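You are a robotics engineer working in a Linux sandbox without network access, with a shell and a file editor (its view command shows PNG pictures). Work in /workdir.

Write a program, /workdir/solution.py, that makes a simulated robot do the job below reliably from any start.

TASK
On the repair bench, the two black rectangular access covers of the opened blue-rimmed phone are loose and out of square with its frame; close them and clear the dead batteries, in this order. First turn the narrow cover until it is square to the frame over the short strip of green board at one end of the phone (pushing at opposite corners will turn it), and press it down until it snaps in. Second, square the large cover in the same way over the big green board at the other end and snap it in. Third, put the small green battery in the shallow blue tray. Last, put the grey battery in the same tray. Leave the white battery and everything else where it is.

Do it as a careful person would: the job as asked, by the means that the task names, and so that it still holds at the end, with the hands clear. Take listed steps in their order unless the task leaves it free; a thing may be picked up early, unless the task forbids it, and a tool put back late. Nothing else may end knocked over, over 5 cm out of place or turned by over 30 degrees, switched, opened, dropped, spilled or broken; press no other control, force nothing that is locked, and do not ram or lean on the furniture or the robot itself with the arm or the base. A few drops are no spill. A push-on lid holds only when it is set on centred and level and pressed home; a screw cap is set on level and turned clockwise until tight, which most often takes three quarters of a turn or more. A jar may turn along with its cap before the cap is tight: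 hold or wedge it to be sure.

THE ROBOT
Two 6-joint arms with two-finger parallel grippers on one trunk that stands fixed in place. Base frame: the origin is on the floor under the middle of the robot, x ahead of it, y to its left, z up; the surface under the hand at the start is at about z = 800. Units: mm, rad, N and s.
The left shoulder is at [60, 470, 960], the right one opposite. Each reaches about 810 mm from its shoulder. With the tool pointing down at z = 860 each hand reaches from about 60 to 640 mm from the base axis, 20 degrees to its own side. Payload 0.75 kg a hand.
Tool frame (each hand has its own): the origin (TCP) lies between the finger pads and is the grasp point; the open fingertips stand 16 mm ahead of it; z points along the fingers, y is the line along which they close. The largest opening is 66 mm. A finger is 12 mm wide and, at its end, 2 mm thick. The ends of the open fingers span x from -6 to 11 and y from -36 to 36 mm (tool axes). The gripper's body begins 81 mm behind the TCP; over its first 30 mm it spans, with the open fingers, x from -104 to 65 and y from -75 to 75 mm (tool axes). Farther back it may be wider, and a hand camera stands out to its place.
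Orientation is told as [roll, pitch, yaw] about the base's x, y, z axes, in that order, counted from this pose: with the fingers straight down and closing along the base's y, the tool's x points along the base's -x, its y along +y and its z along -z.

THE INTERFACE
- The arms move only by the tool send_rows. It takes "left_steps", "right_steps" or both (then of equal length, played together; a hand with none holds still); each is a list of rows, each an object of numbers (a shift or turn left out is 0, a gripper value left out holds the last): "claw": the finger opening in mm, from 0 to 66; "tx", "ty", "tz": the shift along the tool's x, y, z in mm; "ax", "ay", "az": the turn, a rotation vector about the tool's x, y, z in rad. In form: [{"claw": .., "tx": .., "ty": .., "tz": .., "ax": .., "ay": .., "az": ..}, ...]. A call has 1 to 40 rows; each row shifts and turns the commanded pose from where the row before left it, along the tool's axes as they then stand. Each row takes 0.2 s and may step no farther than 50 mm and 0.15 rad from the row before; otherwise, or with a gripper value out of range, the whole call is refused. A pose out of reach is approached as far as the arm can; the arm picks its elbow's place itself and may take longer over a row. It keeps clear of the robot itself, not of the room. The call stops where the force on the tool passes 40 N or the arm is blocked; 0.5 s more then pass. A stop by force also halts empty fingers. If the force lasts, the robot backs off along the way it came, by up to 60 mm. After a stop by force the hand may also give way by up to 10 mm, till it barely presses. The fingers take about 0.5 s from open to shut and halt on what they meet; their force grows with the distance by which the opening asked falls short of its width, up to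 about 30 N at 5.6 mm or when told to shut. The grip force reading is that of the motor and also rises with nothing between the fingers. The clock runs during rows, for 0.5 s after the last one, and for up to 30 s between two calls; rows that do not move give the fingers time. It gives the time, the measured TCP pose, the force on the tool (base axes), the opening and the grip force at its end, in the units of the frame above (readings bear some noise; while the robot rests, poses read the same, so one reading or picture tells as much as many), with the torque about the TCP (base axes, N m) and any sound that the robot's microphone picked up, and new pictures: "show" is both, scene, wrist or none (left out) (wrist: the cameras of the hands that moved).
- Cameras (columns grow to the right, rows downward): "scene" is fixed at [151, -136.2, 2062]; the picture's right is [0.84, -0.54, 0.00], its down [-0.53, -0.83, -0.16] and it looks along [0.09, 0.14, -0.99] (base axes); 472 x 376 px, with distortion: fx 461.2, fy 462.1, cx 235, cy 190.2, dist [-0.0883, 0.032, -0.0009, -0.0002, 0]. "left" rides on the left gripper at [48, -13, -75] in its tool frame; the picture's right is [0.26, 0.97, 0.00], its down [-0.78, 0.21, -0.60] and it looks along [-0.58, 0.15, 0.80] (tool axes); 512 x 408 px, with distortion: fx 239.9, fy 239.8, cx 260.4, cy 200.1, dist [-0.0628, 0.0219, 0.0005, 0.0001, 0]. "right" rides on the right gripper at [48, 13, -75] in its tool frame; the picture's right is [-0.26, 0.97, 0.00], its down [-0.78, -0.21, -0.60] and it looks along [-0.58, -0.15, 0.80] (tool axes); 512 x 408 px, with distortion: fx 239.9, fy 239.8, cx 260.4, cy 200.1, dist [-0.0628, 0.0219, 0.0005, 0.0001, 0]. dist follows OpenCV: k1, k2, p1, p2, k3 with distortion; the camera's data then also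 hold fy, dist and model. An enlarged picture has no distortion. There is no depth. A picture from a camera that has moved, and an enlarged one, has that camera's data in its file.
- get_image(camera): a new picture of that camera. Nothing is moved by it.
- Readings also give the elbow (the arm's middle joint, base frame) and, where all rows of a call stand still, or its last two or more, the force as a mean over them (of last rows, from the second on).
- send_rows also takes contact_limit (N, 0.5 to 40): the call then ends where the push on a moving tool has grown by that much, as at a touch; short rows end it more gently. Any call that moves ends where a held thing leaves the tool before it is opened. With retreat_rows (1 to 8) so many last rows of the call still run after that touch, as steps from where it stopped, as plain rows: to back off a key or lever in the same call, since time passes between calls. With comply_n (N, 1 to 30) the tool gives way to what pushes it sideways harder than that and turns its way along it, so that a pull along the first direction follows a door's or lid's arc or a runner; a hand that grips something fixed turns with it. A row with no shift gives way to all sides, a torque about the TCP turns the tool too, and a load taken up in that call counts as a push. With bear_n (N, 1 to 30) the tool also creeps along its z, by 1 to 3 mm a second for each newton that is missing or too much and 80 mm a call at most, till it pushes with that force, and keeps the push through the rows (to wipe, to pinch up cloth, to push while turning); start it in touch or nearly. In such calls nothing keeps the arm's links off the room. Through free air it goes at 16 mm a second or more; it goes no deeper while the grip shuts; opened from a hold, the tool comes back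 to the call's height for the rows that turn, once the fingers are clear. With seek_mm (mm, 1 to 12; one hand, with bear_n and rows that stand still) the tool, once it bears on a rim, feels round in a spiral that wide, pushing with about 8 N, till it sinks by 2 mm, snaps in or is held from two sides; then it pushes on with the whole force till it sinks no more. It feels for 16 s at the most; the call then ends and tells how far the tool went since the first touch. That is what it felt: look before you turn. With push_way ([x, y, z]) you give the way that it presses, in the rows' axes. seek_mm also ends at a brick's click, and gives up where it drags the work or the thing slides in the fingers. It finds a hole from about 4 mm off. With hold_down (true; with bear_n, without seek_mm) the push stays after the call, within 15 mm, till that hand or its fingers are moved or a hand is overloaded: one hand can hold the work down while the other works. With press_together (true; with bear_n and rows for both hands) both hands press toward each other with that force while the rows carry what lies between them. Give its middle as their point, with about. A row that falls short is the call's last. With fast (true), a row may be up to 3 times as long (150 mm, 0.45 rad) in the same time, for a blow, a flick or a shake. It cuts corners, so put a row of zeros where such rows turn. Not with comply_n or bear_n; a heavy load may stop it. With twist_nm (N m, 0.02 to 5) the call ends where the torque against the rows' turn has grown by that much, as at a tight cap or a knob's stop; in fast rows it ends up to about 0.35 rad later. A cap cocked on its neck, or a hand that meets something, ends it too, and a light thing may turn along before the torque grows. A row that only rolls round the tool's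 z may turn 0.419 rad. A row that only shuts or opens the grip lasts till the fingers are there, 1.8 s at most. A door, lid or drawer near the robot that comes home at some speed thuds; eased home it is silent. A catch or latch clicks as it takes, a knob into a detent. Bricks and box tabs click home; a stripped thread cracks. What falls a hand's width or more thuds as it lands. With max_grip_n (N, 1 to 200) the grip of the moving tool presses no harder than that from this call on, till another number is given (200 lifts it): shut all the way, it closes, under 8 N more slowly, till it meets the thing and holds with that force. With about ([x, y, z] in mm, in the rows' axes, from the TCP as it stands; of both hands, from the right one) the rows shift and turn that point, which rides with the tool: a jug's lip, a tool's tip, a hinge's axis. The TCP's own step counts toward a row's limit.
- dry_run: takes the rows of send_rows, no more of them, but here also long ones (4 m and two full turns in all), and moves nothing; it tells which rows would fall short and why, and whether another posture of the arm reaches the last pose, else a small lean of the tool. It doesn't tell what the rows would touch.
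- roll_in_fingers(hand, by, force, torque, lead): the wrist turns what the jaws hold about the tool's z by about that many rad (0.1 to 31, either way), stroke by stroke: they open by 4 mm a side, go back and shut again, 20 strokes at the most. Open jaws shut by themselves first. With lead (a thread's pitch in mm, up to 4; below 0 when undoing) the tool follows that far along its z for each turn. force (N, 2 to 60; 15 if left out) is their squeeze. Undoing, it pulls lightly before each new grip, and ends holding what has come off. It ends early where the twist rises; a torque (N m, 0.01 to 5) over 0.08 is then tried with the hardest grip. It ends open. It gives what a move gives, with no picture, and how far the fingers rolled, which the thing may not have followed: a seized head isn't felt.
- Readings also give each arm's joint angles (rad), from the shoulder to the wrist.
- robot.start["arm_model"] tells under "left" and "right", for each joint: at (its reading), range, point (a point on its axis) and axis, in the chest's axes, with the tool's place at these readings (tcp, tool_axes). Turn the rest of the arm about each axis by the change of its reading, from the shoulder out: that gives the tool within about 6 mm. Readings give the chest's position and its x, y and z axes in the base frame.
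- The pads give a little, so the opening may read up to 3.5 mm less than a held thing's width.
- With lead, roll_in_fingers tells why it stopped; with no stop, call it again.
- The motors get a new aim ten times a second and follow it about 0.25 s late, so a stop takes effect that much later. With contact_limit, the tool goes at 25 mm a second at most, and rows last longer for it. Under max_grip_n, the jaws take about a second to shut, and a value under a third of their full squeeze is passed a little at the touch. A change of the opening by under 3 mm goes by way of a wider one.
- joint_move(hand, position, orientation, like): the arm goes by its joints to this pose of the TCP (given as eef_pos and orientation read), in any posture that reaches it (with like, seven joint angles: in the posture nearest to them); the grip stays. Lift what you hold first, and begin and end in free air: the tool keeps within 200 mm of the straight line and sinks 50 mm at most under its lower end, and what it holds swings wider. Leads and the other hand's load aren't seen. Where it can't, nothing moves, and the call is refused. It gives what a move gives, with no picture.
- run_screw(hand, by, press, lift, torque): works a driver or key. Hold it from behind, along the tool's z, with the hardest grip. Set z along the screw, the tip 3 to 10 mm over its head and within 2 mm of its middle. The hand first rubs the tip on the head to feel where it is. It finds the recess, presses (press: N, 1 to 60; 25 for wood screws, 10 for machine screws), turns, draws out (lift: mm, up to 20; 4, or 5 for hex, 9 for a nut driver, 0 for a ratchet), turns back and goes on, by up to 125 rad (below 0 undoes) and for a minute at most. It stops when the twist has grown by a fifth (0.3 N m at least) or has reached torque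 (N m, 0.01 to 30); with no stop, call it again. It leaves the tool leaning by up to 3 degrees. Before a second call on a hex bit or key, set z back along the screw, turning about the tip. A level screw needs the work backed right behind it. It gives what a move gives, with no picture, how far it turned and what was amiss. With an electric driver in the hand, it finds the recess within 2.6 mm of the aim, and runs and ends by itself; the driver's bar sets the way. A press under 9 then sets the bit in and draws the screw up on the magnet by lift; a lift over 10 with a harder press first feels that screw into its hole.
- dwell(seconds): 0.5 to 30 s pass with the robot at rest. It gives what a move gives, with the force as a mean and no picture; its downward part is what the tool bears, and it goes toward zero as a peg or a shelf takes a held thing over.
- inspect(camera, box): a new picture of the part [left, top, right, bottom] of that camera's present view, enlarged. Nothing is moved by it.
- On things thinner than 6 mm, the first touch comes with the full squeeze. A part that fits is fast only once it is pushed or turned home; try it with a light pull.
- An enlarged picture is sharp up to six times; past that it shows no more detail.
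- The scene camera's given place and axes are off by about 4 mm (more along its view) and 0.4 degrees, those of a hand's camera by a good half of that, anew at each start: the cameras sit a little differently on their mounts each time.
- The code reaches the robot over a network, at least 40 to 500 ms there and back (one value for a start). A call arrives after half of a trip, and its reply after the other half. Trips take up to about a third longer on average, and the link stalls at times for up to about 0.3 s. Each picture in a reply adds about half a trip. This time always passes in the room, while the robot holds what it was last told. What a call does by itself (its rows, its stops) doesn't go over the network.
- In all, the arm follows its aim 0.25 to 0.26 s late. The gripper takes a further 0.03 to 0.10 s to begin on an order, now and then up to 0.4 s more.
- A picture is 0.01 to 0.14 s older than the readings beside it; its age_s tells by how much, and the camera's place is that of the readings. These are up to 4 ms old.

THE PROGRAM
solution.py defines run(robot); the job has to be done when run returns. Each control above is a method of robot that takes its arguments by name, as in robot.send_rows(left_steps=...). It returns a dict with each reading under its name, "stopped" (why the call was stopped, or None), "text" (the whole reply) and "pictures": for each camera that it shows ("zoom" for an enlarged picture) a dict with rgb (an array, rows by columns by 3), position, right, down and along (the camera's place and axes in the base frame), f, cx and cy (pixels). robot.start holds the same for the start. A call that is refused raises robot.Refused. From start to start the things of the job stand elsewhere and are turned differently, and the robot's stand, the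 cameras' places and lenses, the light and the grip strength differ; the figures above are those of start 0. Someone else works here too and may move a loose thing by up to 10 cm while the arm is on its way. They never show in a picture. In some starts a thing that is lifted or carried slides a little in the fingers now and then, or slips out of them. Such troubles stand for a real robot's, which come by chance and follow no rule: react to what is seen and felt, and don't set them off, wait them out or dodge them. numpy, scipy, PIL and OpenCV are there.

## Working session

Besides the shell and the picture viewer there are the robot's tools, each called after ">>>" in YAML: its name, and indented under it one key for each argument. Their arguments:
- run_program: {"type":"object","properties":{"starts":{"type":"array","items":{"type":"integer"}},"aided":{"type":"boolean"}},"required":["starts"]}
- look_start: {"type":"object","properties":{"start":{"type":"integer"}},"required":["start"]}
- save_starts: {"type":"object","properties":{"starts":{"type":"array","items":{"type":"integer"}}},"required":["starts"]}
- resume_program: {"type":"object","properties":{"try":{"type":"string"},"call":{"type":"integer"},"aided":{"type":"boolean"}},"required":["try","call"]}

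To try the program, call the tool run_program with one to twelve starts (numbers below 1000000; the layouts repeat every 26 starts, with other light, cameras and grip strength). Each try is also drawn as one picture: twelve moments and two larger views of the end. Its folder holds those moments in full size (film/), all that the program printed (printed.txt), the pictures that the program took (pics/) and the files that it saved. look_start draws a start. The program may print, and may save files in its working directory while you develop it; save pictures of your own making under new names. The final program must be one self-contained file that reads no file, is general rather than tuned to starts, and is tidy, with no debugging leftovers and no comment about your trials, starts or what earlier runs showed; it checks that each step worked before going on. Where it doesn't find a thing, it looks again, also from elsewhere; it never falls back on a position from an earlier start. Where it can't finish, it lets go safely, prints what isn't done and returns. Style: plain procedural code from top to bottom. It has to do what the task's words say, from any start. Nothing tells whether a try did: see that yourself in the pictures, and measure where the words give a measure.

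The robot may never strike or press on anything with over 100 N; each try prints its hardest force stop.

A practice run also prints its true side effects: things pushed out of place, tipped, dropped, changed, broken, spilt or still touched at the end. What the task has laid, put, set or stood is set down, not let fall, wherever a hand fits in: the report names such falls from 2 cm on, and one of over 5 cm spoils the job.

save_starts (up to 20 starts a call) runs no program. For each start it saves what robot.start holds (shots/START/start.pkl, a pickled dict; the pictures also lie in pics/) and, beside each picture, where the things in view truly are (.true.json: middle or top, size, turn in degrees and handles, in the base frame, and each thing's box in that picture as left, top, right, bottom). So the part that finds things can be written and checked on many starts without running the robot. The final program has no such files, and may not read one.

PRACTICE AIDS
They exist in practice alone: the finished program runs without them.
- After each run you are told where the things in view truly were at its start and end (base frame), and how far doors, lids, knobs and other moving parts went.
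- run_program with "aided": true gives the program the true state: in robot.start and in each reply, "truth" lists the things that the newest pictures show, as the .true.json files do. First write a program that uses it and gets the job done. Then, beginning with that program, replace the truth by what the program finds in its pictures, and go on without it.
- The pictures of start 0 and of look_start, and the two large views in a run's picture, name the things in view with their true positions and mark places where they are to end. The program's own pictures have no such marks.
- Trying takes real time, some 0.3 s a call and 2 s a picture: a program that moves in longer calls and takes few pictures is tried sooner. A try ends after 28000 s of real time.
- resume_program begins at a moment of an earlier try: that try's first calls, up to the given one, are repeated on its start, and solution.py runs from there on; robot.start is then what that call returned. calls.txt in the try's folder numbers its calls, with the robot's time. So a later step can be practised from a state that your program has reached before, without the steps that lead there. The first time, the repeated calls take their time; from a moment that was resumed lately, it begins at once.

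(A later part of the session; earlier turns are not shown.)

```bash
cd /workdir && ls src dev && cat src/*.py > solution.py && python3 -c "import ast;ast.parse(open('solution.py').read())" && wc solution.py && diff dev/final_v2.py solution.py
```

```text
dev:
AE.pkl
BA.pkl
COV.pkl
D.pkl
DR.pkl
FL.pkl
LAG.pkl
PV.pkl
REG_a.pkl
REG_b.pkl
REG_base8.pkl
REG_new9.pkl
S0.pkl
V.pkl
_rs.py
a1.py
a2.py
b1.py
ba.py
ba2.py
c1.py
c2.py
c3.py
d1.py
drop.py
dropb.py
dropc.py
e1.py
e2.py
e3.py
e4.py
e5.py
e6.py
e7.py
ed.py
ends.py
ends_a.png
f1.py
f2.py
f3.py
f4.py
f5.py
final_v1.py
final_v2.py
fl.py
g.pkl
h.py
k1.py
k2.py
k3.py
lag.py
lag2.py
lag3.py
lag4.py
lag5.py
last
ld.py
left0.png
lg
lib0.py
list.py
m.png
m2.png
mk
mont.py
mos2.7.pkl
mos5.65.pkl
mv.py
mvt.py
mz.py
nocov.py
none.py
o1.py
o2.py
o3.py
off.py
p1.py
p2.py
p3.py
p4.py
p5.py
p6.py
p7.py
p8.py
pk.py
pr.py
r1.py
reg.py
reg2.py
right0.png
rp.py
rs.py
scene0.png
seq.py
sl.py
smoke.py
sum
sv.py
t1.py
t2.py
t3.py
t4.py
t5.py
t6.py
t7.py
t70026.py
t8.py
tl.py
tr.py
u.py
v1.py
v2.py
v3.py
v4.py
w1.py
w10.py
w11.py
w12.py
w2.py
w3.py
w4.py
w5.py
w6.py
w7.py
w8.py
w9.py
x.py
x1.py
x2.py
x3.py
x4.py
x5.py
x6.py
x7.py
z1.py

src:
10_head.py
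20_motion.py
30_camera.py
35_edges.py
40_things.py
45_fit.py
50_look.py
60_handle.py
70_job.py
 1261  7906 60049 solution.py
353a354,364
> def push_for(arm, angles, force):
>     """What has to be added to the joints' command for the fingertips to push down with this force (N)."""
>     return -force * tip_slopes(arm, angles)[2] / 1000 / STIFFNESS
> 
> 
> def ease_off(arm):
>     """Take back what the fingertips bear down with beyond a light touch."""
>     if arm["load"] > 15:
>         send(arm, [arm["aim"] - push_for(arm, arm["aim"], arm["load"] - 10)] * 2)
> 
> 
357c368
<     push = -force * tip_slopes(arm, path[-1])[2] / 1000 / STIFFNESS
---
>     push = push_for(arm, path[-1], force)
1037a1049
>     ease_off(arm)
```

```bash
cd /workdir && sed -n 1,420p solution.py
```

```text
"""Close the phone's two covers, then put the green and the grey battery in the tray.

Things are found by fitting models of their edges to pictures: roughly with the fixed camera, then
exactly with a hand's camera, which also shows how far the soft arm is from where it is read to be.
Each cover is pinched by its edges, turned square, let down into its seat and pressed until it snaps.
Each battery is carried low and set down on the tray's floor. Every step ends with a look at its
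result and is begun afresh after a setback.
"""

import itertools
import re

import cv2
import numpy as np
from numpy.linalg import inv as inverse
from scipy.spatial.transform import Rotation

# ---------------------------------------------------------------- geometry (mm, rad)

DOWN = np.diag([-1.0, 1.0, -1.0])  # tool axes with the fingers straight down


def turn(vector):
    return Rotation.from_rotvec(vector).as_matrix()


def turn_of(matrix):
    return Rotation.from_matrix(matrix).as_rotvec()


def about_z(angle):
    return turn([0.0, 0.0, angle])


def frame(place, axes=np.eye(3)):
    pose = np.eye(4)
    pose[:3, :3], pose[:3, 3] = axes, place
    return pose


def apply(pose, points):
    return np.asarray(points, float) @ pose[:3, :3].T + pose[:3, 3]


def raised(pose, height):
    return frame(pose[:3, 3] + [0, 0, height], pose[:3, :3])


def at_height(pose, z):
    return raised(pose, z - pose[2, 3])


def yaw_of(pose):
    """The turn about z, told by the y axis: for a hand that is the line along which it closes."""
    return np.arctan2(-pose[0, 1], pose[1, 1])


def tilt_of(pose):
    return np.arccos(min(1.0, abs(pose[2, 2])))


def levelled(pose):
    return frame(pose[:3, 3], about_z(yaw_of(pose)))


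def wrap(angle):
    return (angle + np.pi) % (2 * np.pi) - np.pi


def pointing_down(place, yaw, lean=0.0):
    """A pose of the fingertips; they lean about the line along which they close."""
    return frame(place, about_z(yaw) @ DOWN @ turn([0.0, lean, 0.0]))


# ---------------------------------------------------------------- arms

JOINTS = [0, 1, 3, 4, 5, 6]
FRICTION = np.array([2.8, 8.3, 7.3, 4.0, 4.4, 5.4]) / 1000  # how far each joint trails its command
SHOULDER_FRICTION, SHOULDER_SAG = 24.5e-6, 44.5e-6  # and the shoulder more, for each mm of reach
STIFFNESS = np.array([43.0, 265.0, 227.0, 10.0, 37.0, 10.0])  # N m / rad
# The fingertips' frame has the tool's axes and lies midway between the two tip edges.
TIP = frame([3.2, 0.0, 16.2])
WIDE = 66.0  # the largest opening
EASY_REACH, WORK_REACH = 570.0, 585.0  # from shoulder to wrist: in a straighter arm, friction reads as a collision


def forward(arm, angles):
    """Tool pose and Jacobian at these six joint angles."""
    pose, axes, points = frame(arm["chest"]), [], []
    for axis, point, spin in zip(arm["axes"], arm["points"], turn(arm["axes"] * (angles - arm["at"])[:, None])):
        axes.append(pose[:3, :3] @ axis)
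        points.append(apply(pose, point))
        pose = pose @ frame(point - spin @ point, spin)
    pose = pose @ arm["tool"]
    axes = np.array(axes)
    return pose, np.hstack([np.cross(axes, pose[:3, 3] - points), axes]).T


def tip_slopes(arm, angles):
    """How far the fingertips go in x, y and z as each joint turns."""
    pose, jacobian = forward(arm, angles)
    return jacobian[:3] + np.cross(jacobian[3:].T, pose[:3, :3] @ arm["tip"][:3, 3]).T


def lead(arm, angles, ways):
    """How far the command has to be ahead of the joints to turn them these ways (1 or -1)."""
    lever = forward(arm, angles)[1][2, 1]
    return ways * FRICTION + np.eye(6)[1] * (SHOULDER_FRICTION * ways[1] * abs(lever) + SHOULDER_SAG * lever)


def solve(arm, pose, angles):
    """Joint angles near `angles` that put the tool at `pose`, or None."""
    angles = np.array(angles, float)
    for _ in range(20):
        now, jacobian = forward(arm, angles)
        miss = np.r_[pose[:3, 3] - now[:3, 3], turn_of(pose[:3, :3] @ now[:3, :3].T)]
        step = np.linalg.lstsq(jacobian, miss, rcond=None)[0]
        if np.abs(step).max() < 1e-5:
            return angles
        angles += step * min(1.0, 0.4 / np.abs(step).max())
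    return None


def leeway(arm, angles):
    """How far the joint that is nearest to its end can still turn."""
    return -np.inf if angles is None else np.min([angles - arm["range"][:, 0], arm["range"][:, 1] - angles])


def bearing(arm, place):
    """Distance and direction of a place from the shoulder, seen from above."""
    way = place[:2] - arm["shoulder"][:2]
    return np.linalg.norm(way), np.arctan2(way[1], way[0])


def stretch(arm, pose):
    """How far the wrist is from the shoulder with the tool at this pose."""
    return np.linalg.norm(apply(pose, arm["wrist"]) - arm["shoulder"])


def drawn_in(arm, pose, limit):
    """The tool pose moved level toward the shoulder, as far as it takes to keep the stretch under `limit`."""
    way = apply(pose, arm["wrist"]) - arm["shoulder"]
    excess = max(0.0, 1 - np.sqrt(max(limit ** 2 - way[2] ** 2, 1e4)) / np.hypot(way[0], way[1]))
    return frame(pose[:3, 3] - excess * way * [1, 1, 0], pose[:3, :3])


def within_reach(arm, tips):
    """A pose of the fingertips, drawn in if the arm would have to stretch for it."""
    pose = reading_for(arm, tips)
    return frame(tips[:3, 3] + (drawn_in(arm, pose, EASY_REACH) - pose)[:3, 3], tips[:3, :3])


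def posture(arm, tips):
    """The joint angles for a pose of the fingertips, or None if they are out of range."""
    pose = reading_for(arm, tips)
    home = frame(arm["chest"]) @ arm["tool"]
    swing = bearing(arm, apply(pose, arm["wrist"]))[1] - bearing(arm, home[:3, 3])[1]
    roll = yaw_of(pose) - yaw_of(home) - swing
    rough = [arm["at"][0] + swing * arm["axes"][0, 2], 0.6, 1.4, 0.0, 1.1, arm["at"][5] + roll * arm["axes"][5, 2]]
    angles = solve(arm, pose, rough)
    if angles is None:
        return None
    angles[5] = wrap(angles[5])
    return angles if leeway(arm, angles) > 0.15 and angles[4] > 0.3 else None


def take_reading(arm, reply):
    side = arm["side"]
    axes = Rotation.from_euler("xyz", reply[side + "_orientation"]).as_matrix() @ DOWN
    arm["read"] = frame(reply[side + "_eef_pos"], axes)
    rough = np.array(reply[side + "_joint angles"])[JOINTS]
    exact = solve(arm, arm["read"], rough)
    arm["angles"] = rough if exact is None else exact
    arm["width"], arm["load"] = reply[side + "_grip_width"], reply[side + "_contact_force"][2]
    arm["sounds"].extend(re.findall("snap|pop", str(reply.get("heard"))))


def snapped(arm):
    """Whether a cover was heard to snap in, and not to pop out again."""
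    return arm["sounds"][-1:] == ["snap"]


def make_arm(robot, side, sounds):
    model, chest = robot.start["arm_model"][side], np.array(robot.start["chest position"])
    axes, points = np.array(model["axis"])[JOINTS], np.array(model["point"])[JOINTS]
    tool = frame(model["tcp"], turn(turn_of(np.array(model["tool_axes"]).T)))
    arm = {
        "robot": robot, "side": side, "chest": chest, "tool": tool, "points": points,
        "axes": axes / np.linalg.norm(axes, axis=1, keepdims=True),
        "at": np.array(model["at"])[JOINTS], "range": np.array(model["range"])[JOINTS],
        "shoulder": chest + points[1], "wrist": apply(inverse(tool), points[4]),
        "bias": np.zeros(3),  # what has to be added to a command to arrive exactly
        "tip": TIP, "shift": np.zeros(3), "spin": np.eye(3),  # the arm's error, at the wrist
        "seen at": np.full(6, np.inf),  # the joint angles at which that error was last measured
        "stopped": False,
        "sounds": sounds,  # of the covers, during the present step; both arms add to the same list
    }
    take_reading(arm, robot.start)
    arm["command"] = arm["read"]
    sag = turn_of(arm["read"][:3, :3] @ DOWN)
    if np.linalg.norm(sag) < 0.03:  # the hand is told to point straight down, and sags from there about the shoulder
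        arm["command"] = frame(arm["read"][:3, 3] - np.cross(sag * [1, 1, 0], arm["read"][:3, 3] - arm["shoulder"]), DOWN)
    arm["aim"] = solve(arm, arm["command"], arm["angles"])
    return arm


def true_pose(arm):
    """Where the fingertips are, by the readings and the arm's error as last seen."""
    wrist = arm["read"] @ frame(arm["wrist"])
    return frame(wrist[:3, 3] + arm["shift"], arm["spin"] @ wrist[:3, :3]) @ frame(-arm["wrist"]) @ arm["tip"]


def wrist_pose(arm, tips):
    return tips @ inverse(arm["tip"]) @ frame(arm["wrist"])


def reading_for(arm, tips):
    wrist = wrist_pose(arm, tips)
    return frame(wrist[:3, 3] - arm["shift"], arm["spin"].T @ wrist[:3, :3]) @ frame(-arm["wrist"])


def note_error(arm, tips):
    """Work out the arm's error from where the fingertips are seen to be."""
    wrist = wrist_pose(arm, tips)
    arm["shift"] = wrist[:3, 3] - apply(arm["read"], arm["wrist"])
    arm["spin"] = turn(turn_of(wrist[:3, :3] @ arm["read"][:3, :3].T))


def short_steps(arm, path):
    """The path of joint angles, with more of them put in wherever a step is too long for one row."""
    steps = [arm["aim"]]
    for angles in path:
        step = inverse(forward(arm, steps[-1])[0]) @ forward(arm, angles)[0]
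        count = int(max(np.linalg.norm(step[:3, 3]) / 45, np.linalg.norm(turn_of(step[:3, :3])) / 0.135)) + 1
        steps.extend(np.linspace(steps[-1], angles, count + 1)[1:])
    return steps[1:]


def send(arm, path, claw=None):
    """Command these joint angles, one row each."""
    path = short_steps(arm, path)
    for first in range(0, len(path), 40):
        rows, command = [], arm["command"]
        for angles in path[first:first + 40]:
            step = inverse(command) @ forward(arm, angles)[0]
            shift, spin = np.round(step[:3, 3], 1), np.round(turn_of(step[:3, :3]), 3)
            command = command @ frame(shift, turn(spin))
            rows.append(dict(zip(("tx", "ty", "tz", "ax", "ay", "az"), map(float, np.r_[shift, spin]))))
            if claw is not None:
                rows[-1]["claw"] = round(float(np.clip(claw, 0, WIDE)), 1)
        reply = arm["robot"].send_rows(**{arm["side"] + "_steps": rows})
        arm["command"], arm["aim"] = command, angles
        take_reading(arm, reply)
        trouble = reply["stopped"] or "out of reach" in reply["text"] and "fell short of its goal"
        if trouble:
            arm["command"], arm["aim"], arm["stopped"] = arm["read"], arm["angles"], True
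            raise RuntimeError(f"the {arm['side']} hand {trouble.split(';')[0]}")


def set_fingers(arm, width):
    send(arm, [arm["aim"]] * 4, width)


def route(arm, angles, goal, speed):
    """Joint angles along a straight line to the tool pose `goal`, turning the way that the wrist allows."""
    here = forward(arm, angles)[0]
    short = wrap(yaw_of(goal) - yaw_of(here))
    limit = max(EASY_REACH, stretch(arm, here), stretch(arm, goal)) + 0.01
    margin = min(0.02, leeway(arm, angles) - 0.02)
    for yaw in (short, short - 2 * np.pi * np.sign(short)):
        lean = turn_of((about_z(yaw) @ here[:3, :3]).T @ goal[:3, :3])
        shift = goal[:3, 3] - here[:3, 3]
        count = max(np.linalg.norm(shift) / (0.2 * speed), (abs(yaw) + np.linalg.norm(lean)) / min(0.11, 0.002 * speed))
        path = [angles]
        for share in np.linspace(0, 1, int(count) + 2)[1:]:
            axes = about_z(share * yaw) @ here[:3, :3] @ turn(share * lean)
            path.append(solve(arm, drawn_in(arm, frame(here[:3, 3] + share * shift, axes), limit), path[-1]))
            if leeway(arm, path[-1]) < margin:
                break
        else:
            return path[1:]
    raise RuntimeError(f"the {arm['side']} hand cannot reach {goal[:3, 3].round()}")


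def move(arm, *goals, speed=40.0, claw=None):
    """Take the fingertips through these poses in straight lines, making up for the joints' friction."""
    angles, lag = arm["angles"], arm["aim"] - arm["angles"]
    path, travel = [], np.zeros(6)
    for goal in goals:
        for ahead in route(arm, angles, reading_for(arm, goal), speed):
            travel = np.where((ahead - angles) * travel > 0, travel, 0) + ahead - angles
            new_lag = np.where(np.abs(travel) > 0.001, lead(arm, ahead, np.sign(travel)), lag)
            if np.abs(new_lag - lag).max() > 0.012:
                path.append(angles + lag + 0.8 * (new_lag - lag))
            angles, lag = ahead, new_lag
            path.append(angles + lag)
    send(arm, path, claw)


def rise_to(arm, z, speed):
    """Lift the fingertips at least to about this height."""
    for extra in (0, 2, 5):
        now = true_pose(arm)
        if now[2, 3] < z - 2.5:
            move(arm, at_height(now, z + extra), speed=speed)


def descent(arm, goal, bias):
    """Joint commands that draw back from `goal` and then come down on it with every joint turning."""
    angles = solve(arm, reading_for(arm, goal), arm["angles"])
    if leeway(arm, angles) < 0.05:
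        raise RuntimeError(f"the {arm['side']} hand cannot reach {goal[:3, 3].round()}")
    slopes, swing = tip_slopes(arm, angles), np.array([0.012, 0.0, 0.008, 0.0, 0.0, 0.025])
    swing[[1, 3, 4]] = np.linalg.solve(slopes[:, [1, 3, 4]], [0, 0, -9.0] - slopes @ swing)
    end = angles + np.linalg.solve(forward(arm, angles)[1], np.r_[bias, 0, 0, 0])
    back = end - swing + lead(arm, angles, -np.sign(swing))
    down = [end + lead(arm, angles, np.sign(swing)) - swing * share for share in (1, 0.8, 0.6, 0.4, 0.2, 0)]
    return [(arm["aim"] + back) / 2, back, back] + down


def arrive(arm, goal, sideways, height, tries=6):
    """Come down on `goal`, again and again until the readings are this close. Returns the miss.

    The joints stick and slip, so a small correction is no better than a new approach.
    """
    bias = arm["bias"]
    for _ in range(tries):
        send(arm, descent(arm, goal, bias))
        now = true_pose(arm)
        miss = now[:3, 3] - goal[:3, 3]
        twist = turn_of(now[:3, :3] @ goal[:3, :3].T)
        borne = arm["load"] > 12 and miss[2] > 0  # the fingers rest on something, and pushing won't take them lower
        bias = np.clip(bias - (0.3 * miss + 0.5 * (miss - np.clip(miss, -1.5, 1.5))) * [1, 1, not borne], -6, 6)
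        if abs(miss[2]) < 2:  # the robot's command creeps round from call to call: keep track of it
            arm["command"] = frame(arm["command"][:3, 3], turn(0.3 * twist) @ arm["command"][:3, :3])
        if np.hypot(*miss[:2]) < sideways and abs(miss[2]) < height * (1 + borne / 2) and abs(twist[2]) < sideways / 50:
            break
    if abs(miss[2]) < 1.5:
        arm["bias"] = bias
    return miss


def recover_command(arm):
    """A stop leaves the robot's command unknown: work it out from where an approach in free air ends."""
    bias = arm["bias"]
    for _ in range(2):
        goal = arm["angles"]
        arrive(arm, true_pose(arm), 0.0, 0.0, tries=1)
        arm["bias"], arm["aim"] = bias, arm["aim"] + arm["angles"] - goal
        arm["command"] = forward(arm, arm["aim"])[0]
    arm["stopped"] = False


def push_for(arm, angles, force):
    """What has to be added to the joints' command for the fingertips to push down with this force (N)."""
    return -force * tip_slopes(arm, angles)[2] / 1000 / STIFFNESS


def ease_off(arm):
    """Take back what the fingertips bear down with beyond a light touch."""
    if arm["load"] > 15:
        send(arm, [arm["aim"] - push_for(arm, arm["aim"], arm["load"] - 10)] * 2)


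def press(arm, goal, force):
    """Press down at `goal` with about this force (N) and lift off, in one call: sounds between calls aren't reported."""
    path = descent(arm, goal, arm["bias"])
    push = push_for(arm, path[-1], force)
    shares = [0.25, 0.5, 0.75] + [1] * 8 + [0.5, 0]
    send(arm, path + [path[-1] + push * share for share in shares] + [(path[-1] + path[1]) / 2, path[1]])

# ---------------------------------------------------------------- pictures


def camera_pose(picture):
    axes = np.array([picture["right"], picture["down"], picture["along"]], float).T
    return frame(picture["position"], turn(turn_of(axes)))


def project(picture, points):
    """Pixels of points given in the camera's own frame."""
    ray = points[..., :2] / np.maximum(points[..., 2:], 1.0)
    x, y = ray[..., 0], ray[..., 1]
    if picture.get("dist") is not None:
        k1, k2, p1, p2, k3 = picture["dist"]
        r = np.minimum(x * x + y * y, 3.0)
        gain = 1 + r * (k1 + r * (k2 + r * k3))
        x, y = (x * gain + 2 * p1 * x * y + p2 * (r + 2 * x * x),
                y * gain + 2 * p2 * x * y + p1 * (r + 2 * y * y))
    return np.stack([picture["f"] * x + picture["cx"], picture.get("fy", picture["f"]) * y + picture["cy"]], -1)


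def sample(image, pixels):
    """The image's values at a two-dimensional array of pixels."""
    pixels = np.clip(pixels, -1e4, 1e4).astype(np.float32)
    return cv2.remap(image, pixels[..., 0], pixels[..., 1], cv2.INTER_LINEAR, borderMode=cv2.BORDER_REPLICATE)


def plain_view(picture):
    """A view is a picture with its camera's pose, the point about which that may be turned, and a mask."""
    return {"picture": picture, "pose": camera_pose(picture), "pivot": MIDDLE[:3, 3],
            "hidden": np.zeros(picture["rgb"].shape[:2], np.uint8)}


def hiding(view, bodies):
    """The view with all masked that lies behind these sets of points."""
    mask = np.zeros_like(view["hidden"])
    for points in bodies:
        pixels = np.clip(project(view["picture"], apply(inverse(view["pose"]), points)), -3000, 3000)
        cv2.fillConvexPoly(mask, cv2.convexHull(np.round(pixels).astype(np.int32)), 255)
    return dict(view, hidden=view["hidden"] | cv2.dilate(mask, np.ones((5, 5), np.uint8)))


def in_view(view, points):
    """Which of a two-dimensional array of points (camera frame) can be seen."""
    pixels = project(view["picture"], points)
    inside = np.all((pixels > 3) & (pixels < np.array(view["hidden"].shape[::-1]) - 4), axis=-1)
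    return inside & (points[..., 2] > 20) & (sample(view["hidden"], pixels) == 0)
```

```bash
cd /workdir && sed -n 880,1261p solution.py
```

```text
    for other in arms:
        if other is not arm:
            park(other)


def survey(arms, things, arm=None):
    """Look over the whole bench with the fixed camera, or with this arm's."""
    clear_way(arms, arm)
    if arm:
        withdraw(arm)
        move(arm, pointing_down([380.0, np.copysign(110.0, arm["shoulder"][1]), BENCH + 230], 0.0), speed=200, claw=WIDE)
    view = hand_view(arm) if arm else scene_view(arms[0]["robot"])
    for key in ("phone", "tray", "green", "grey"):
        found = find_anywhere(view, things[key], MIDDLE, 380, HAND_CAMERA if arm else SCENE_CAMERA, SWEEP if arm else NARROW_SWEEP)
        if found and (not arm or sure(found, 0.75) and found["colour"] < 0.3):
            things[key]["pose"] = found["pose"]
    things["narrow"]["pose"] = things["large"]["pose"] = None


def hover(arms, pose, height):
    """Bring the nearer hand over this pose, square to it; returns its arm."""
    arm = min(arms, key=lambda arm: bearing(arm, pose[:3, 3])[0])
    clear_way(arms, arm)
    outward = bearing(arm, pose[:3, 3])[1]
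    yaw = outward + wrap(2 * (yaw_of(pose) - outward)) / 2
    withdraw(arm)
    move(arm, within_reach(arm, pointing_down(np.r_[pose[:2, 3], BENCH + height], yaw)), speed=160, claw=WIDE)
    return arm


def look_over(arms, things, thing):
    """Find a thing from above; if it isn't where it was, or its base is unknown, search with each camera in turn."""
    base = things.get(thing["base"], thing)
    for round_, looker in enumerate([None, None, *arms]):
        if round_ > 0:
            survey(arms, things, looker)
        if base["pose"] is not None:
            for height in (LOOK_HEIGHT, 130.0, 200.0):
                if see(hover(arms, (base if thing["pose"] is None else thing)["pose"], height), things, thing):
                    return
    raise RuntimeError(f"cannot find the {(base if base['pose'] is None else thing)['name']}")


# ---------------------------------------------------------------- handling things

LEANS = np.arange(-4, 6) * 0.12  # of the fingers: leaning brings the wrist nearer to the shoulder
CLEARANCE = 9.0  # of a carried thing over the rim of the phone or tray, so that it cannot fall far
HOVER = 6.2  # of the fingertips over a place while they line up with it: this keeps them off the phone's rim


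def gap(thing, pose, other):
    """How far apart the thing's corners are at these two poses, seen from above."""
    return np.linalg.norm((corners(thing, pose) - corners(thing, other))[:, :2], axis=1).max()


def settled(pose):
    """A measured pose without a tilt that is too small to be real."""
    return levelled(pose) if tilt_of(pose) < 0.06 else pose


def grip_width(thing):
    return np.abs(about_z(thing["grip"])[:, 1]) @ thing["size"]


def carry_height(things, thing):
    return BENCH + things[thing["base"]]["size"][2] + CLEARANCE


def in_the_way(things, thing):
    """The neighbour of a thing that an open finger would come down on, if there is one."""
    out = grip_width(thing) / 2 + 4
    fingers = apply(thing["pose"] @ frame([0, 0, 0], about_z(thing["grip"])), [(x, y, 0) for x in (-6, 6) for y in (-out, out)])
    for other in things.values():
        if other is not thing and "seat" not in other and other["pose"] is not None and not is_over(thing, other):
            if np.all(np.abs(apply(inverse(other["pose"]), fingers)) < other["size"] * [0.5, 0.5, 1] + [5, 5, -1], axis=1).any():
                return other
    return None


def easiest_carry(arms, things, thing, spots):
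    """The best arm, grasp (in the thing's frame) and spot (in its base's), and the arm's stretch at both ends."""
    base, plans = things[thing["base"]], []
    for arm, yaw, lean, spot in itertools.product(arms, (0, np.pi), LEANS, spots):
        grasp = pointing_down([0, 0, 0.5 + 7.5 * abs(np.sin(lean))], thing["grip"] + yaw, lean)
        ends = [settled(thing["pose"]) @ grasp, base["pose"] @ spot @ grasp]
        postures = [posture(arm, within_reach(arm, end)) for end in ends]
        if all(angles is not None for angles in postures):
            stretches = np.array([stretch(arm, reading_for(arm, end)) for end in ends])
            cost = 6 * abs(lean) + 0.4 * (lean < 0) + 0.3 * abs(postures[0][5] - postures[1][5]) + max(0, stretches.max() - 555) / 10
            # The camera looks a little sideways, and has to see past a held cover to the phone's end.
            cost += 1.5 * ("seat" in thing and (spot @ grasp)[1, 1] * spot[1, 3] * arm["shoulder"][1] > 0)
            plans.append((cost + 50 * (stretches.max() > WORK_REACH), arm, grasp, spot, stretches))
    if not plans:
        raise RuntimeError(f"no way to take the {thing['name']}")
    return min(plans, key=lambda plan: plan[0])[1:]


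def slide(arms, things, thing, shift):
    """Slide a thing over the bench with the fingertips resting on it."""
    arm = hover(arms, thing["pose"], LOOK_HEIGHT)
    must_see(arm, things, thing)
    place = apply(thing["pose"], thing["floor"])
    distance, outward = bearing(arm, place)
    tips = pointing_down(place, outward, -0.4 if distance + max(0, shift @ about_z(outward)[:, 0]) > 555 else 0.0)
    move(arm, raised(tips, 20), speed=80, claw=22)
    move(arm, raised(tips, -5.5), speed=25)
    move(arm, raised(frame(shift) @ tips, -5.5), speed=25)
    withdraw(arm)
    for other in things.values():
        if other["pose"] is not None and other["base"] == thing["name"] and is_over(other, thing):
            other["pose"] = frame(shift) @ other["pose"]
    thing["pose"] = frame(shift) @ thing["pose"]
    must_see(arm, things, thing)
    thing["slid"] = thing["slid"] + (apply(thing["pose"], thing["floor"]) - place) * [1, 1, 0]


def prepare(arms, things, thing, spots):
    """Find a thing and the way to carry it, first sliding it clear of a neighbour and drawing nearer what is out of reach."""
    base = things[thing["base"]]
    for _ in range(4):
        neighbour = in_the_way(things, thing)
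        arm, grasp, spot, stretches = easiest_carry(arms, things, thing, spots)
        if neighbour:
            away = (thing["pose"] - neighbour["pose"])[:3, 3] * [1, 1, 0]
            slide(arms, things, thing, 25 * away / np.linalg.norm(away))
        elif stretches.max() > WORK_REACH:
            far = thing if stretches[0] > stretches[1] and not is_over(thing, base) else base
            inward = -about_z(bearing(arm, far["pose"][:3, 3])[1])[:, 0]
            slide(arms, things, far, inward * min(45.0, stretches.max() - WORK_REACH + 16))
        else:
            clear_way(arms, arm)
            return arm, grasp, spot
        look_over(arms, things, thing)
    raise RuntimeError(f"cannot get at the {thing['name']}")


def check_still(thing, planned):
    if gap(thing, thing["pose"], planned) > 30:
        raise RuntimeError(f"the {thing['name']} has moved")


def come_over(arm, things, thing, grasp):
    """Bring the open fingers close over a thing, looking on the way; returns the fingertips' pose on it."""
    withdraw(arm)
    for height, speed in ((45, 160), (14, 50)):
        planned = thing["pose"]
        move(arm, raised(settled(planned) @ grasp, height), speed=speed, claw=WIDE)
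        must_see(arm, things, thing)
        check_still(thing, planned)
    return settled(thing["pose"]) @ grasp


def check_hold(arm, thing, width):
    if abs(arm["width"] + 1 - width) > 4.5:
        raise RuntimeError(f"the {thing['name']} is not in the fingers")


def pick_up(arm, things, thing, grasp, lowest=BENCH):
    """Grip a thing by its edges, no lower than `lowest`, and lift it.

    Beside a battery the fingers go down till they touch what it lies on.
    """
    tips, width = come_over(arm, things, thing, grasp), grip_width(thing)
    tips, grasp = (raised(pose, max(0.0, lowest - thing["pose"][2, 3])) for pose in (tips, grasp))
    deeper = 0.0 if "seat" in thing else 1.5
    set_fingers(arm, width + 8)
    miss = arrive(arm, raised(tips, -deeper), 1.2, 0.7 + 1.5 * deeper, tries=5)
    if np.hypot(*miss[:2]) > 2.5 or abs(miss[2]) > 3 + 1.5 * deeper:
        raise RuntimeError(f"the fingers did not come down around the {thing['name']}")
    ease_off(arm)
    thing["hand"], thing["in hand"] = arm["side"], inverse(grasp)
    set_fingers(arm, width - 10)
    check_hold(arm, thing, width)
    if snapped(arm):
        raise RuntimeError(f"the {thing['name']} snapped in as it was gripped")
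    thing["in hand"] = frame([0, 0, true_pose(arm)[2, 3] - tips[2, 3]]) @ inverse(grasp)
    rise_to(arm, max(carry_height(things, thing), tips[2, 3] + CLEARANCE), speed=25)
    check_hold(arm, thing, width)


def release(arm, thing):
    thing["pose"], thing["hand"] = true_pose(arm) @ thing["in hand"], None
    set_fingers(arm, arm["width"] + 6)
    withdraw(arm)


def line_up(arm, things, thing, spot, tolerance):
    """Carry the held thing to just over a spot on its base, until it is seen to be there."""
    base, width, places = things[thing["base"]], arm["width"] + 1, []
    for round_ in range(8):
        target = np.mean(places[-3:] or [base["pose"]], axis=0) @ spot
        tips = raised(target, HOVER - 0.5) @ inverse(thing["in hand"])
        tips[2, 3] = max(tips[2, 3], target[2, 3] + HOVER + 5 * abs(tips[2, 0]))
        near, slack = round_ > 0 and gap(thing, thing["pose"], target) < 8, tolerance * (1 + (round_ / 6) ** 2)
        if near:
            arrive(arm, tips, 0.75 * slack, 1.6 * slack)
        else:
            over = raised(tips, carry_height(things, thing) - target[2, 3] - HOVER)
            rise_to(arm, over[2, 3], speed=40)
            move(arm, over, speed=80)
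        check_hold(arm, thing, width)
        must_see(arm, things, thing)
        places = places + [base["pose"]] if near else []
        if near and gap(base, places[0], places[-1]) > 7:
            raise RuntimeError(f"the {base['name']} has moved under the {thing['name']}")
        height = true_pose(arm)[2, 3] - tips[2, 3]
        if near and gap(thing, thing["pose"], base["pose"] @ spot) < slack and -2 * slack < height < 3 * slack:
            return


def let_go(arms, things):
    """Set down whatever is still held, right where it is, and lift the hands."""
    for arm in arms:
        for thing in things.values():
            if thing["hand"] == arm["side"]:
                now = true_pose(arm)
                if arm["width"] > grip_width(thing) - 8 and now[2, 3] > BENCH + 9:
                    move(arm, at_height(now, BENCH + 7), speed=25)
                release(arm, thing)
                thing["pose"] = at_height(levelled(thing["pose"]), BENCH + 3)
        withdraw(arm)
        if arm["stopped"]:
            recover_command(arm)


# ---------------------------------------------------------------- the job

PRESSES = (6, 12, 20)  # forces on a cover (N)


def seat_gap(things, cover):
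    return gap(cover, cover["pose"], things["phone"]["pose"] @ cover["seat"])


def closed(arms, things, cover):
    """Whether a cover was heard to snap into its seat or, as a snap can go unheard, lies exactly there after two hard presses."""
    if snapped(arms[0]):
        return seat_gap(things, cover) < 4
    return cover["presses"] > 1 and seat_gap(things, cover) < 1.2


def in_frame(things, cover):
    """Whether a cover lies near its seat and inside the phone's walls."""
    box = corners(cover, inverse(things["phone"]["pose"]) @ cover["pose"], 0.7)
    return seat_gap(things, cover) < 12 and np.all(np.abs(box[:, :2]) < things["phone"]["size"][:2] / 2 - 1.6)


def lay_in(arm, things, cover, grasp):
    """Lift a cover, turn it square to the frame and let it down into its seat."""
    rim, cover["presses"] = BENCH + things["phone"]["size"][2] + 0.5, 0
    pick_up(arm, things, cover, grasp, rim if cover["pose"][2, 3] > rim - 2 or seat_gap(things, cover) < 8 else BENCH)
    line_up(arm, things, cover, cover["seat"], 0.6)
    release(arm, cover)
    cover["pose"] = at_height(cover["pose"], BENCH + cover["bed"])


def push_home(arm, things, cover, grasp):
    """Push a cover square against the end of the frame.

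    If the fingers span both, they clamp the two together; if not, they are set down shut behind the cover and opened.
    """
    seat, way, half = things["phone"]["pose"] @ cover["seat"], np.sign(cover["seat"][1, 3]), cover["size"][1] / 2
    within = inverse(seat) @ cover["pose"]
    edge, end = way * within[1, 3] - half, things["phone"]["size"][1] / 2 - abs(cover["seat"][1, 3])
    clamp = end - edge < WIDE - 2.5
    place = (edge + end) / 2 if clamp else np.min(way * corners(cover, within)[:, 1]) - 7
    tips, opening = seat @ frame([0, way * place, 1.0]) @ grasp, end - edge + 10 if clamp else 0
    move(arm, raised(tips, 12), claw=opening)
    arrive(arm, tips, 1.0, 0.8)
    if clamp:
        set_fingers(arm, end + half - 4)
        set_fingers(arm, opening)
    else:
        set_fingers(arm, 2 * (-half - way * (inverse(seat) @ true_pose(arm))[1, 3] - 2.7))
    withdraw(arm)


def press_in(arm, cover, grasp):
    """Press on the middle of a cover, harder each time, until it snaps."""
    set_fingers(arm, 5)
    for force in PRESSES:
        cover["presses"] += force == PRESSES[-1]
        press(arm, raised(settled(cover["pose"]) @ grasp, cover["size"][2]), force)
        if snapped(arm):
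            break
    withdraw(arm)


def close_cover(arms, things, cover):
    """Lay a cover square into its seat and press it until it snaps."""
    look_over(arms, things, cover)
    if not snapped(arms[0]) and not closed(arms, things, cover):
        arm, grasp, _ = prepare(arms, things, cover, [cover["seat"]])
        if cover["presses"] > 1 or not in_frame(things, cover):
            lay_in(arm, things, cover, grasp)
        come_over(arm, things, cover, grasp)
        if not in_frame(things, cover):
            raise RuntimeError(f"the {cover['name']} does not lie in the frame")
        if not snapped(arm) and (cover["presses"] or seat_gap(things, cover) > 1.6 or tilt_of(cover["pose"]) > 0.025):
            push_home(arm, things, cover, grasp)
            come_over(arm, things, cover, grasp)
        press_in(arm, cover, grasp)
        must_see(arm, things, cover)
    if not closed(arms, things, cover):
        raise RuntimeError(f"the {cover['name']} has not snapped in")


def slide_back(arms, things, thing):
    """Return a thing that was drawn nearer to where it lay."""
    for _ in range(2):
        if np.linalg.norm(thing["slid"]) > 32:
            slide(arms, things, thing, -thing["slid"])


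def in_tray(things, battery):
    """Whether a battery lies inside the tray and does not lean on its rim."""
    box = corners(battery, inverse(things["tray"]["pose"]) @ battery["pose"])
    highest = 12.0 if tilt_of(battery["pose"]) < 0.05 else 10.5
    return np.all(np.abs(box[:, :2]) < things["tray"]["size"][:2] / 2) and box[::2, 2].max() < highest


def tray_spots(things, battery):
    """The places for a battery at the ends of the tray: those beside the other battery, or else those on it."""
    spots = [frame([0, side * y, battery["bed"]], about_z(quarters * np.pi / 2)) for side in (-1, 1) for y, quarters in battery["slots"]]
    other = things["grey" if battery is things["green"] else "green"]
    if other["pose"] is None or not is_over(other, things["tray"]):
        return spots
    taken = corners(other, inverse(things["tray"]["pose"]) @ other["pose"])[:, 1]
    spans = [corners(battery, spot)[:, 1] for spot in spots]
    room = [max(taken.min() - span.max(), span.min() - taken.max()) for span in spans]
    if max(room) > 2:
        return [spot for spot, free in zip(spots, room) if free > 2]
    return [raised(spot, other["size"][2]) for spot, free in zip(spots, room) if free > max(room) - 6]


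def put_in_tray(arms, things, battery):
    """Look at the battery and the tray, carry it just over the rim and set it down on the tray's floor."""
    look_over(arms, things, battery)
    if not in_tray(things, battery):
        arm, grasp, spot = prepare(arms, things, battery, tray_spots(things, battery))
        planned = things["tray"]["pose"]
        look_over([arm], things, things["tray"])
        check_still(things["tray"], planned)
        pick_up(arm, things, battery, grasp)
        line_up(arm, things, battery, spot, 1.5)
        lowest = min(true_pose(arm)[2, 3], battery["pose"][2, 3])
        move(arm, raised(true_pose(arm), BENCH + spot[2, 3] + 1 - lowest), speed=15)
        release(arm, battery)
        must_see(arm, things, battery)
        if not in_tray(things, battery):
            raise RuntimeError(f"the {battery['name']} does not lie in the tray")


def clear_hands(arms, things, _):
    clear_way(arms, None)


def attempt(arms, things, step, key, times):
    """Do a step, starting it afresh after each setback. False if it could not be done."""
    arms[0]["sounds"].clear()
    for _ in range(times):
        try:
            let_go(arms, things)
            step(arms, things, things.get(key))
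            return True
        except (RuntimeError, ValueError, arms[0]["robot"].Refused) as trouble:
            print(f"Setback: {trouble}.")
    return False


def run(robot):
    sounds, things = [], make_things()
    arms = [make_arm(robot, side, sounds) for side in ("right", "left")]
    for arm in arms:
        measure_tips(arm, robot.start["pictures"][arm["side"]])
    steps = [(close_cover, "narrow"), (close_cover, "large"), (put_in_tray, "green"), (put_in_tray, "grey")]
    while steps and attempt(arms, things, *steps[0], times=8):
        steps.pop(0)
    for key in ("phone", "tray"):
        attempt(arms, things, slide_back, key, times=2)
    attempt(arms, things, clear_hands, None, times=3)
    print("Not done: " + ", ".join(things[key]["name"] for _, key in steps) if steps else "All done.")
```

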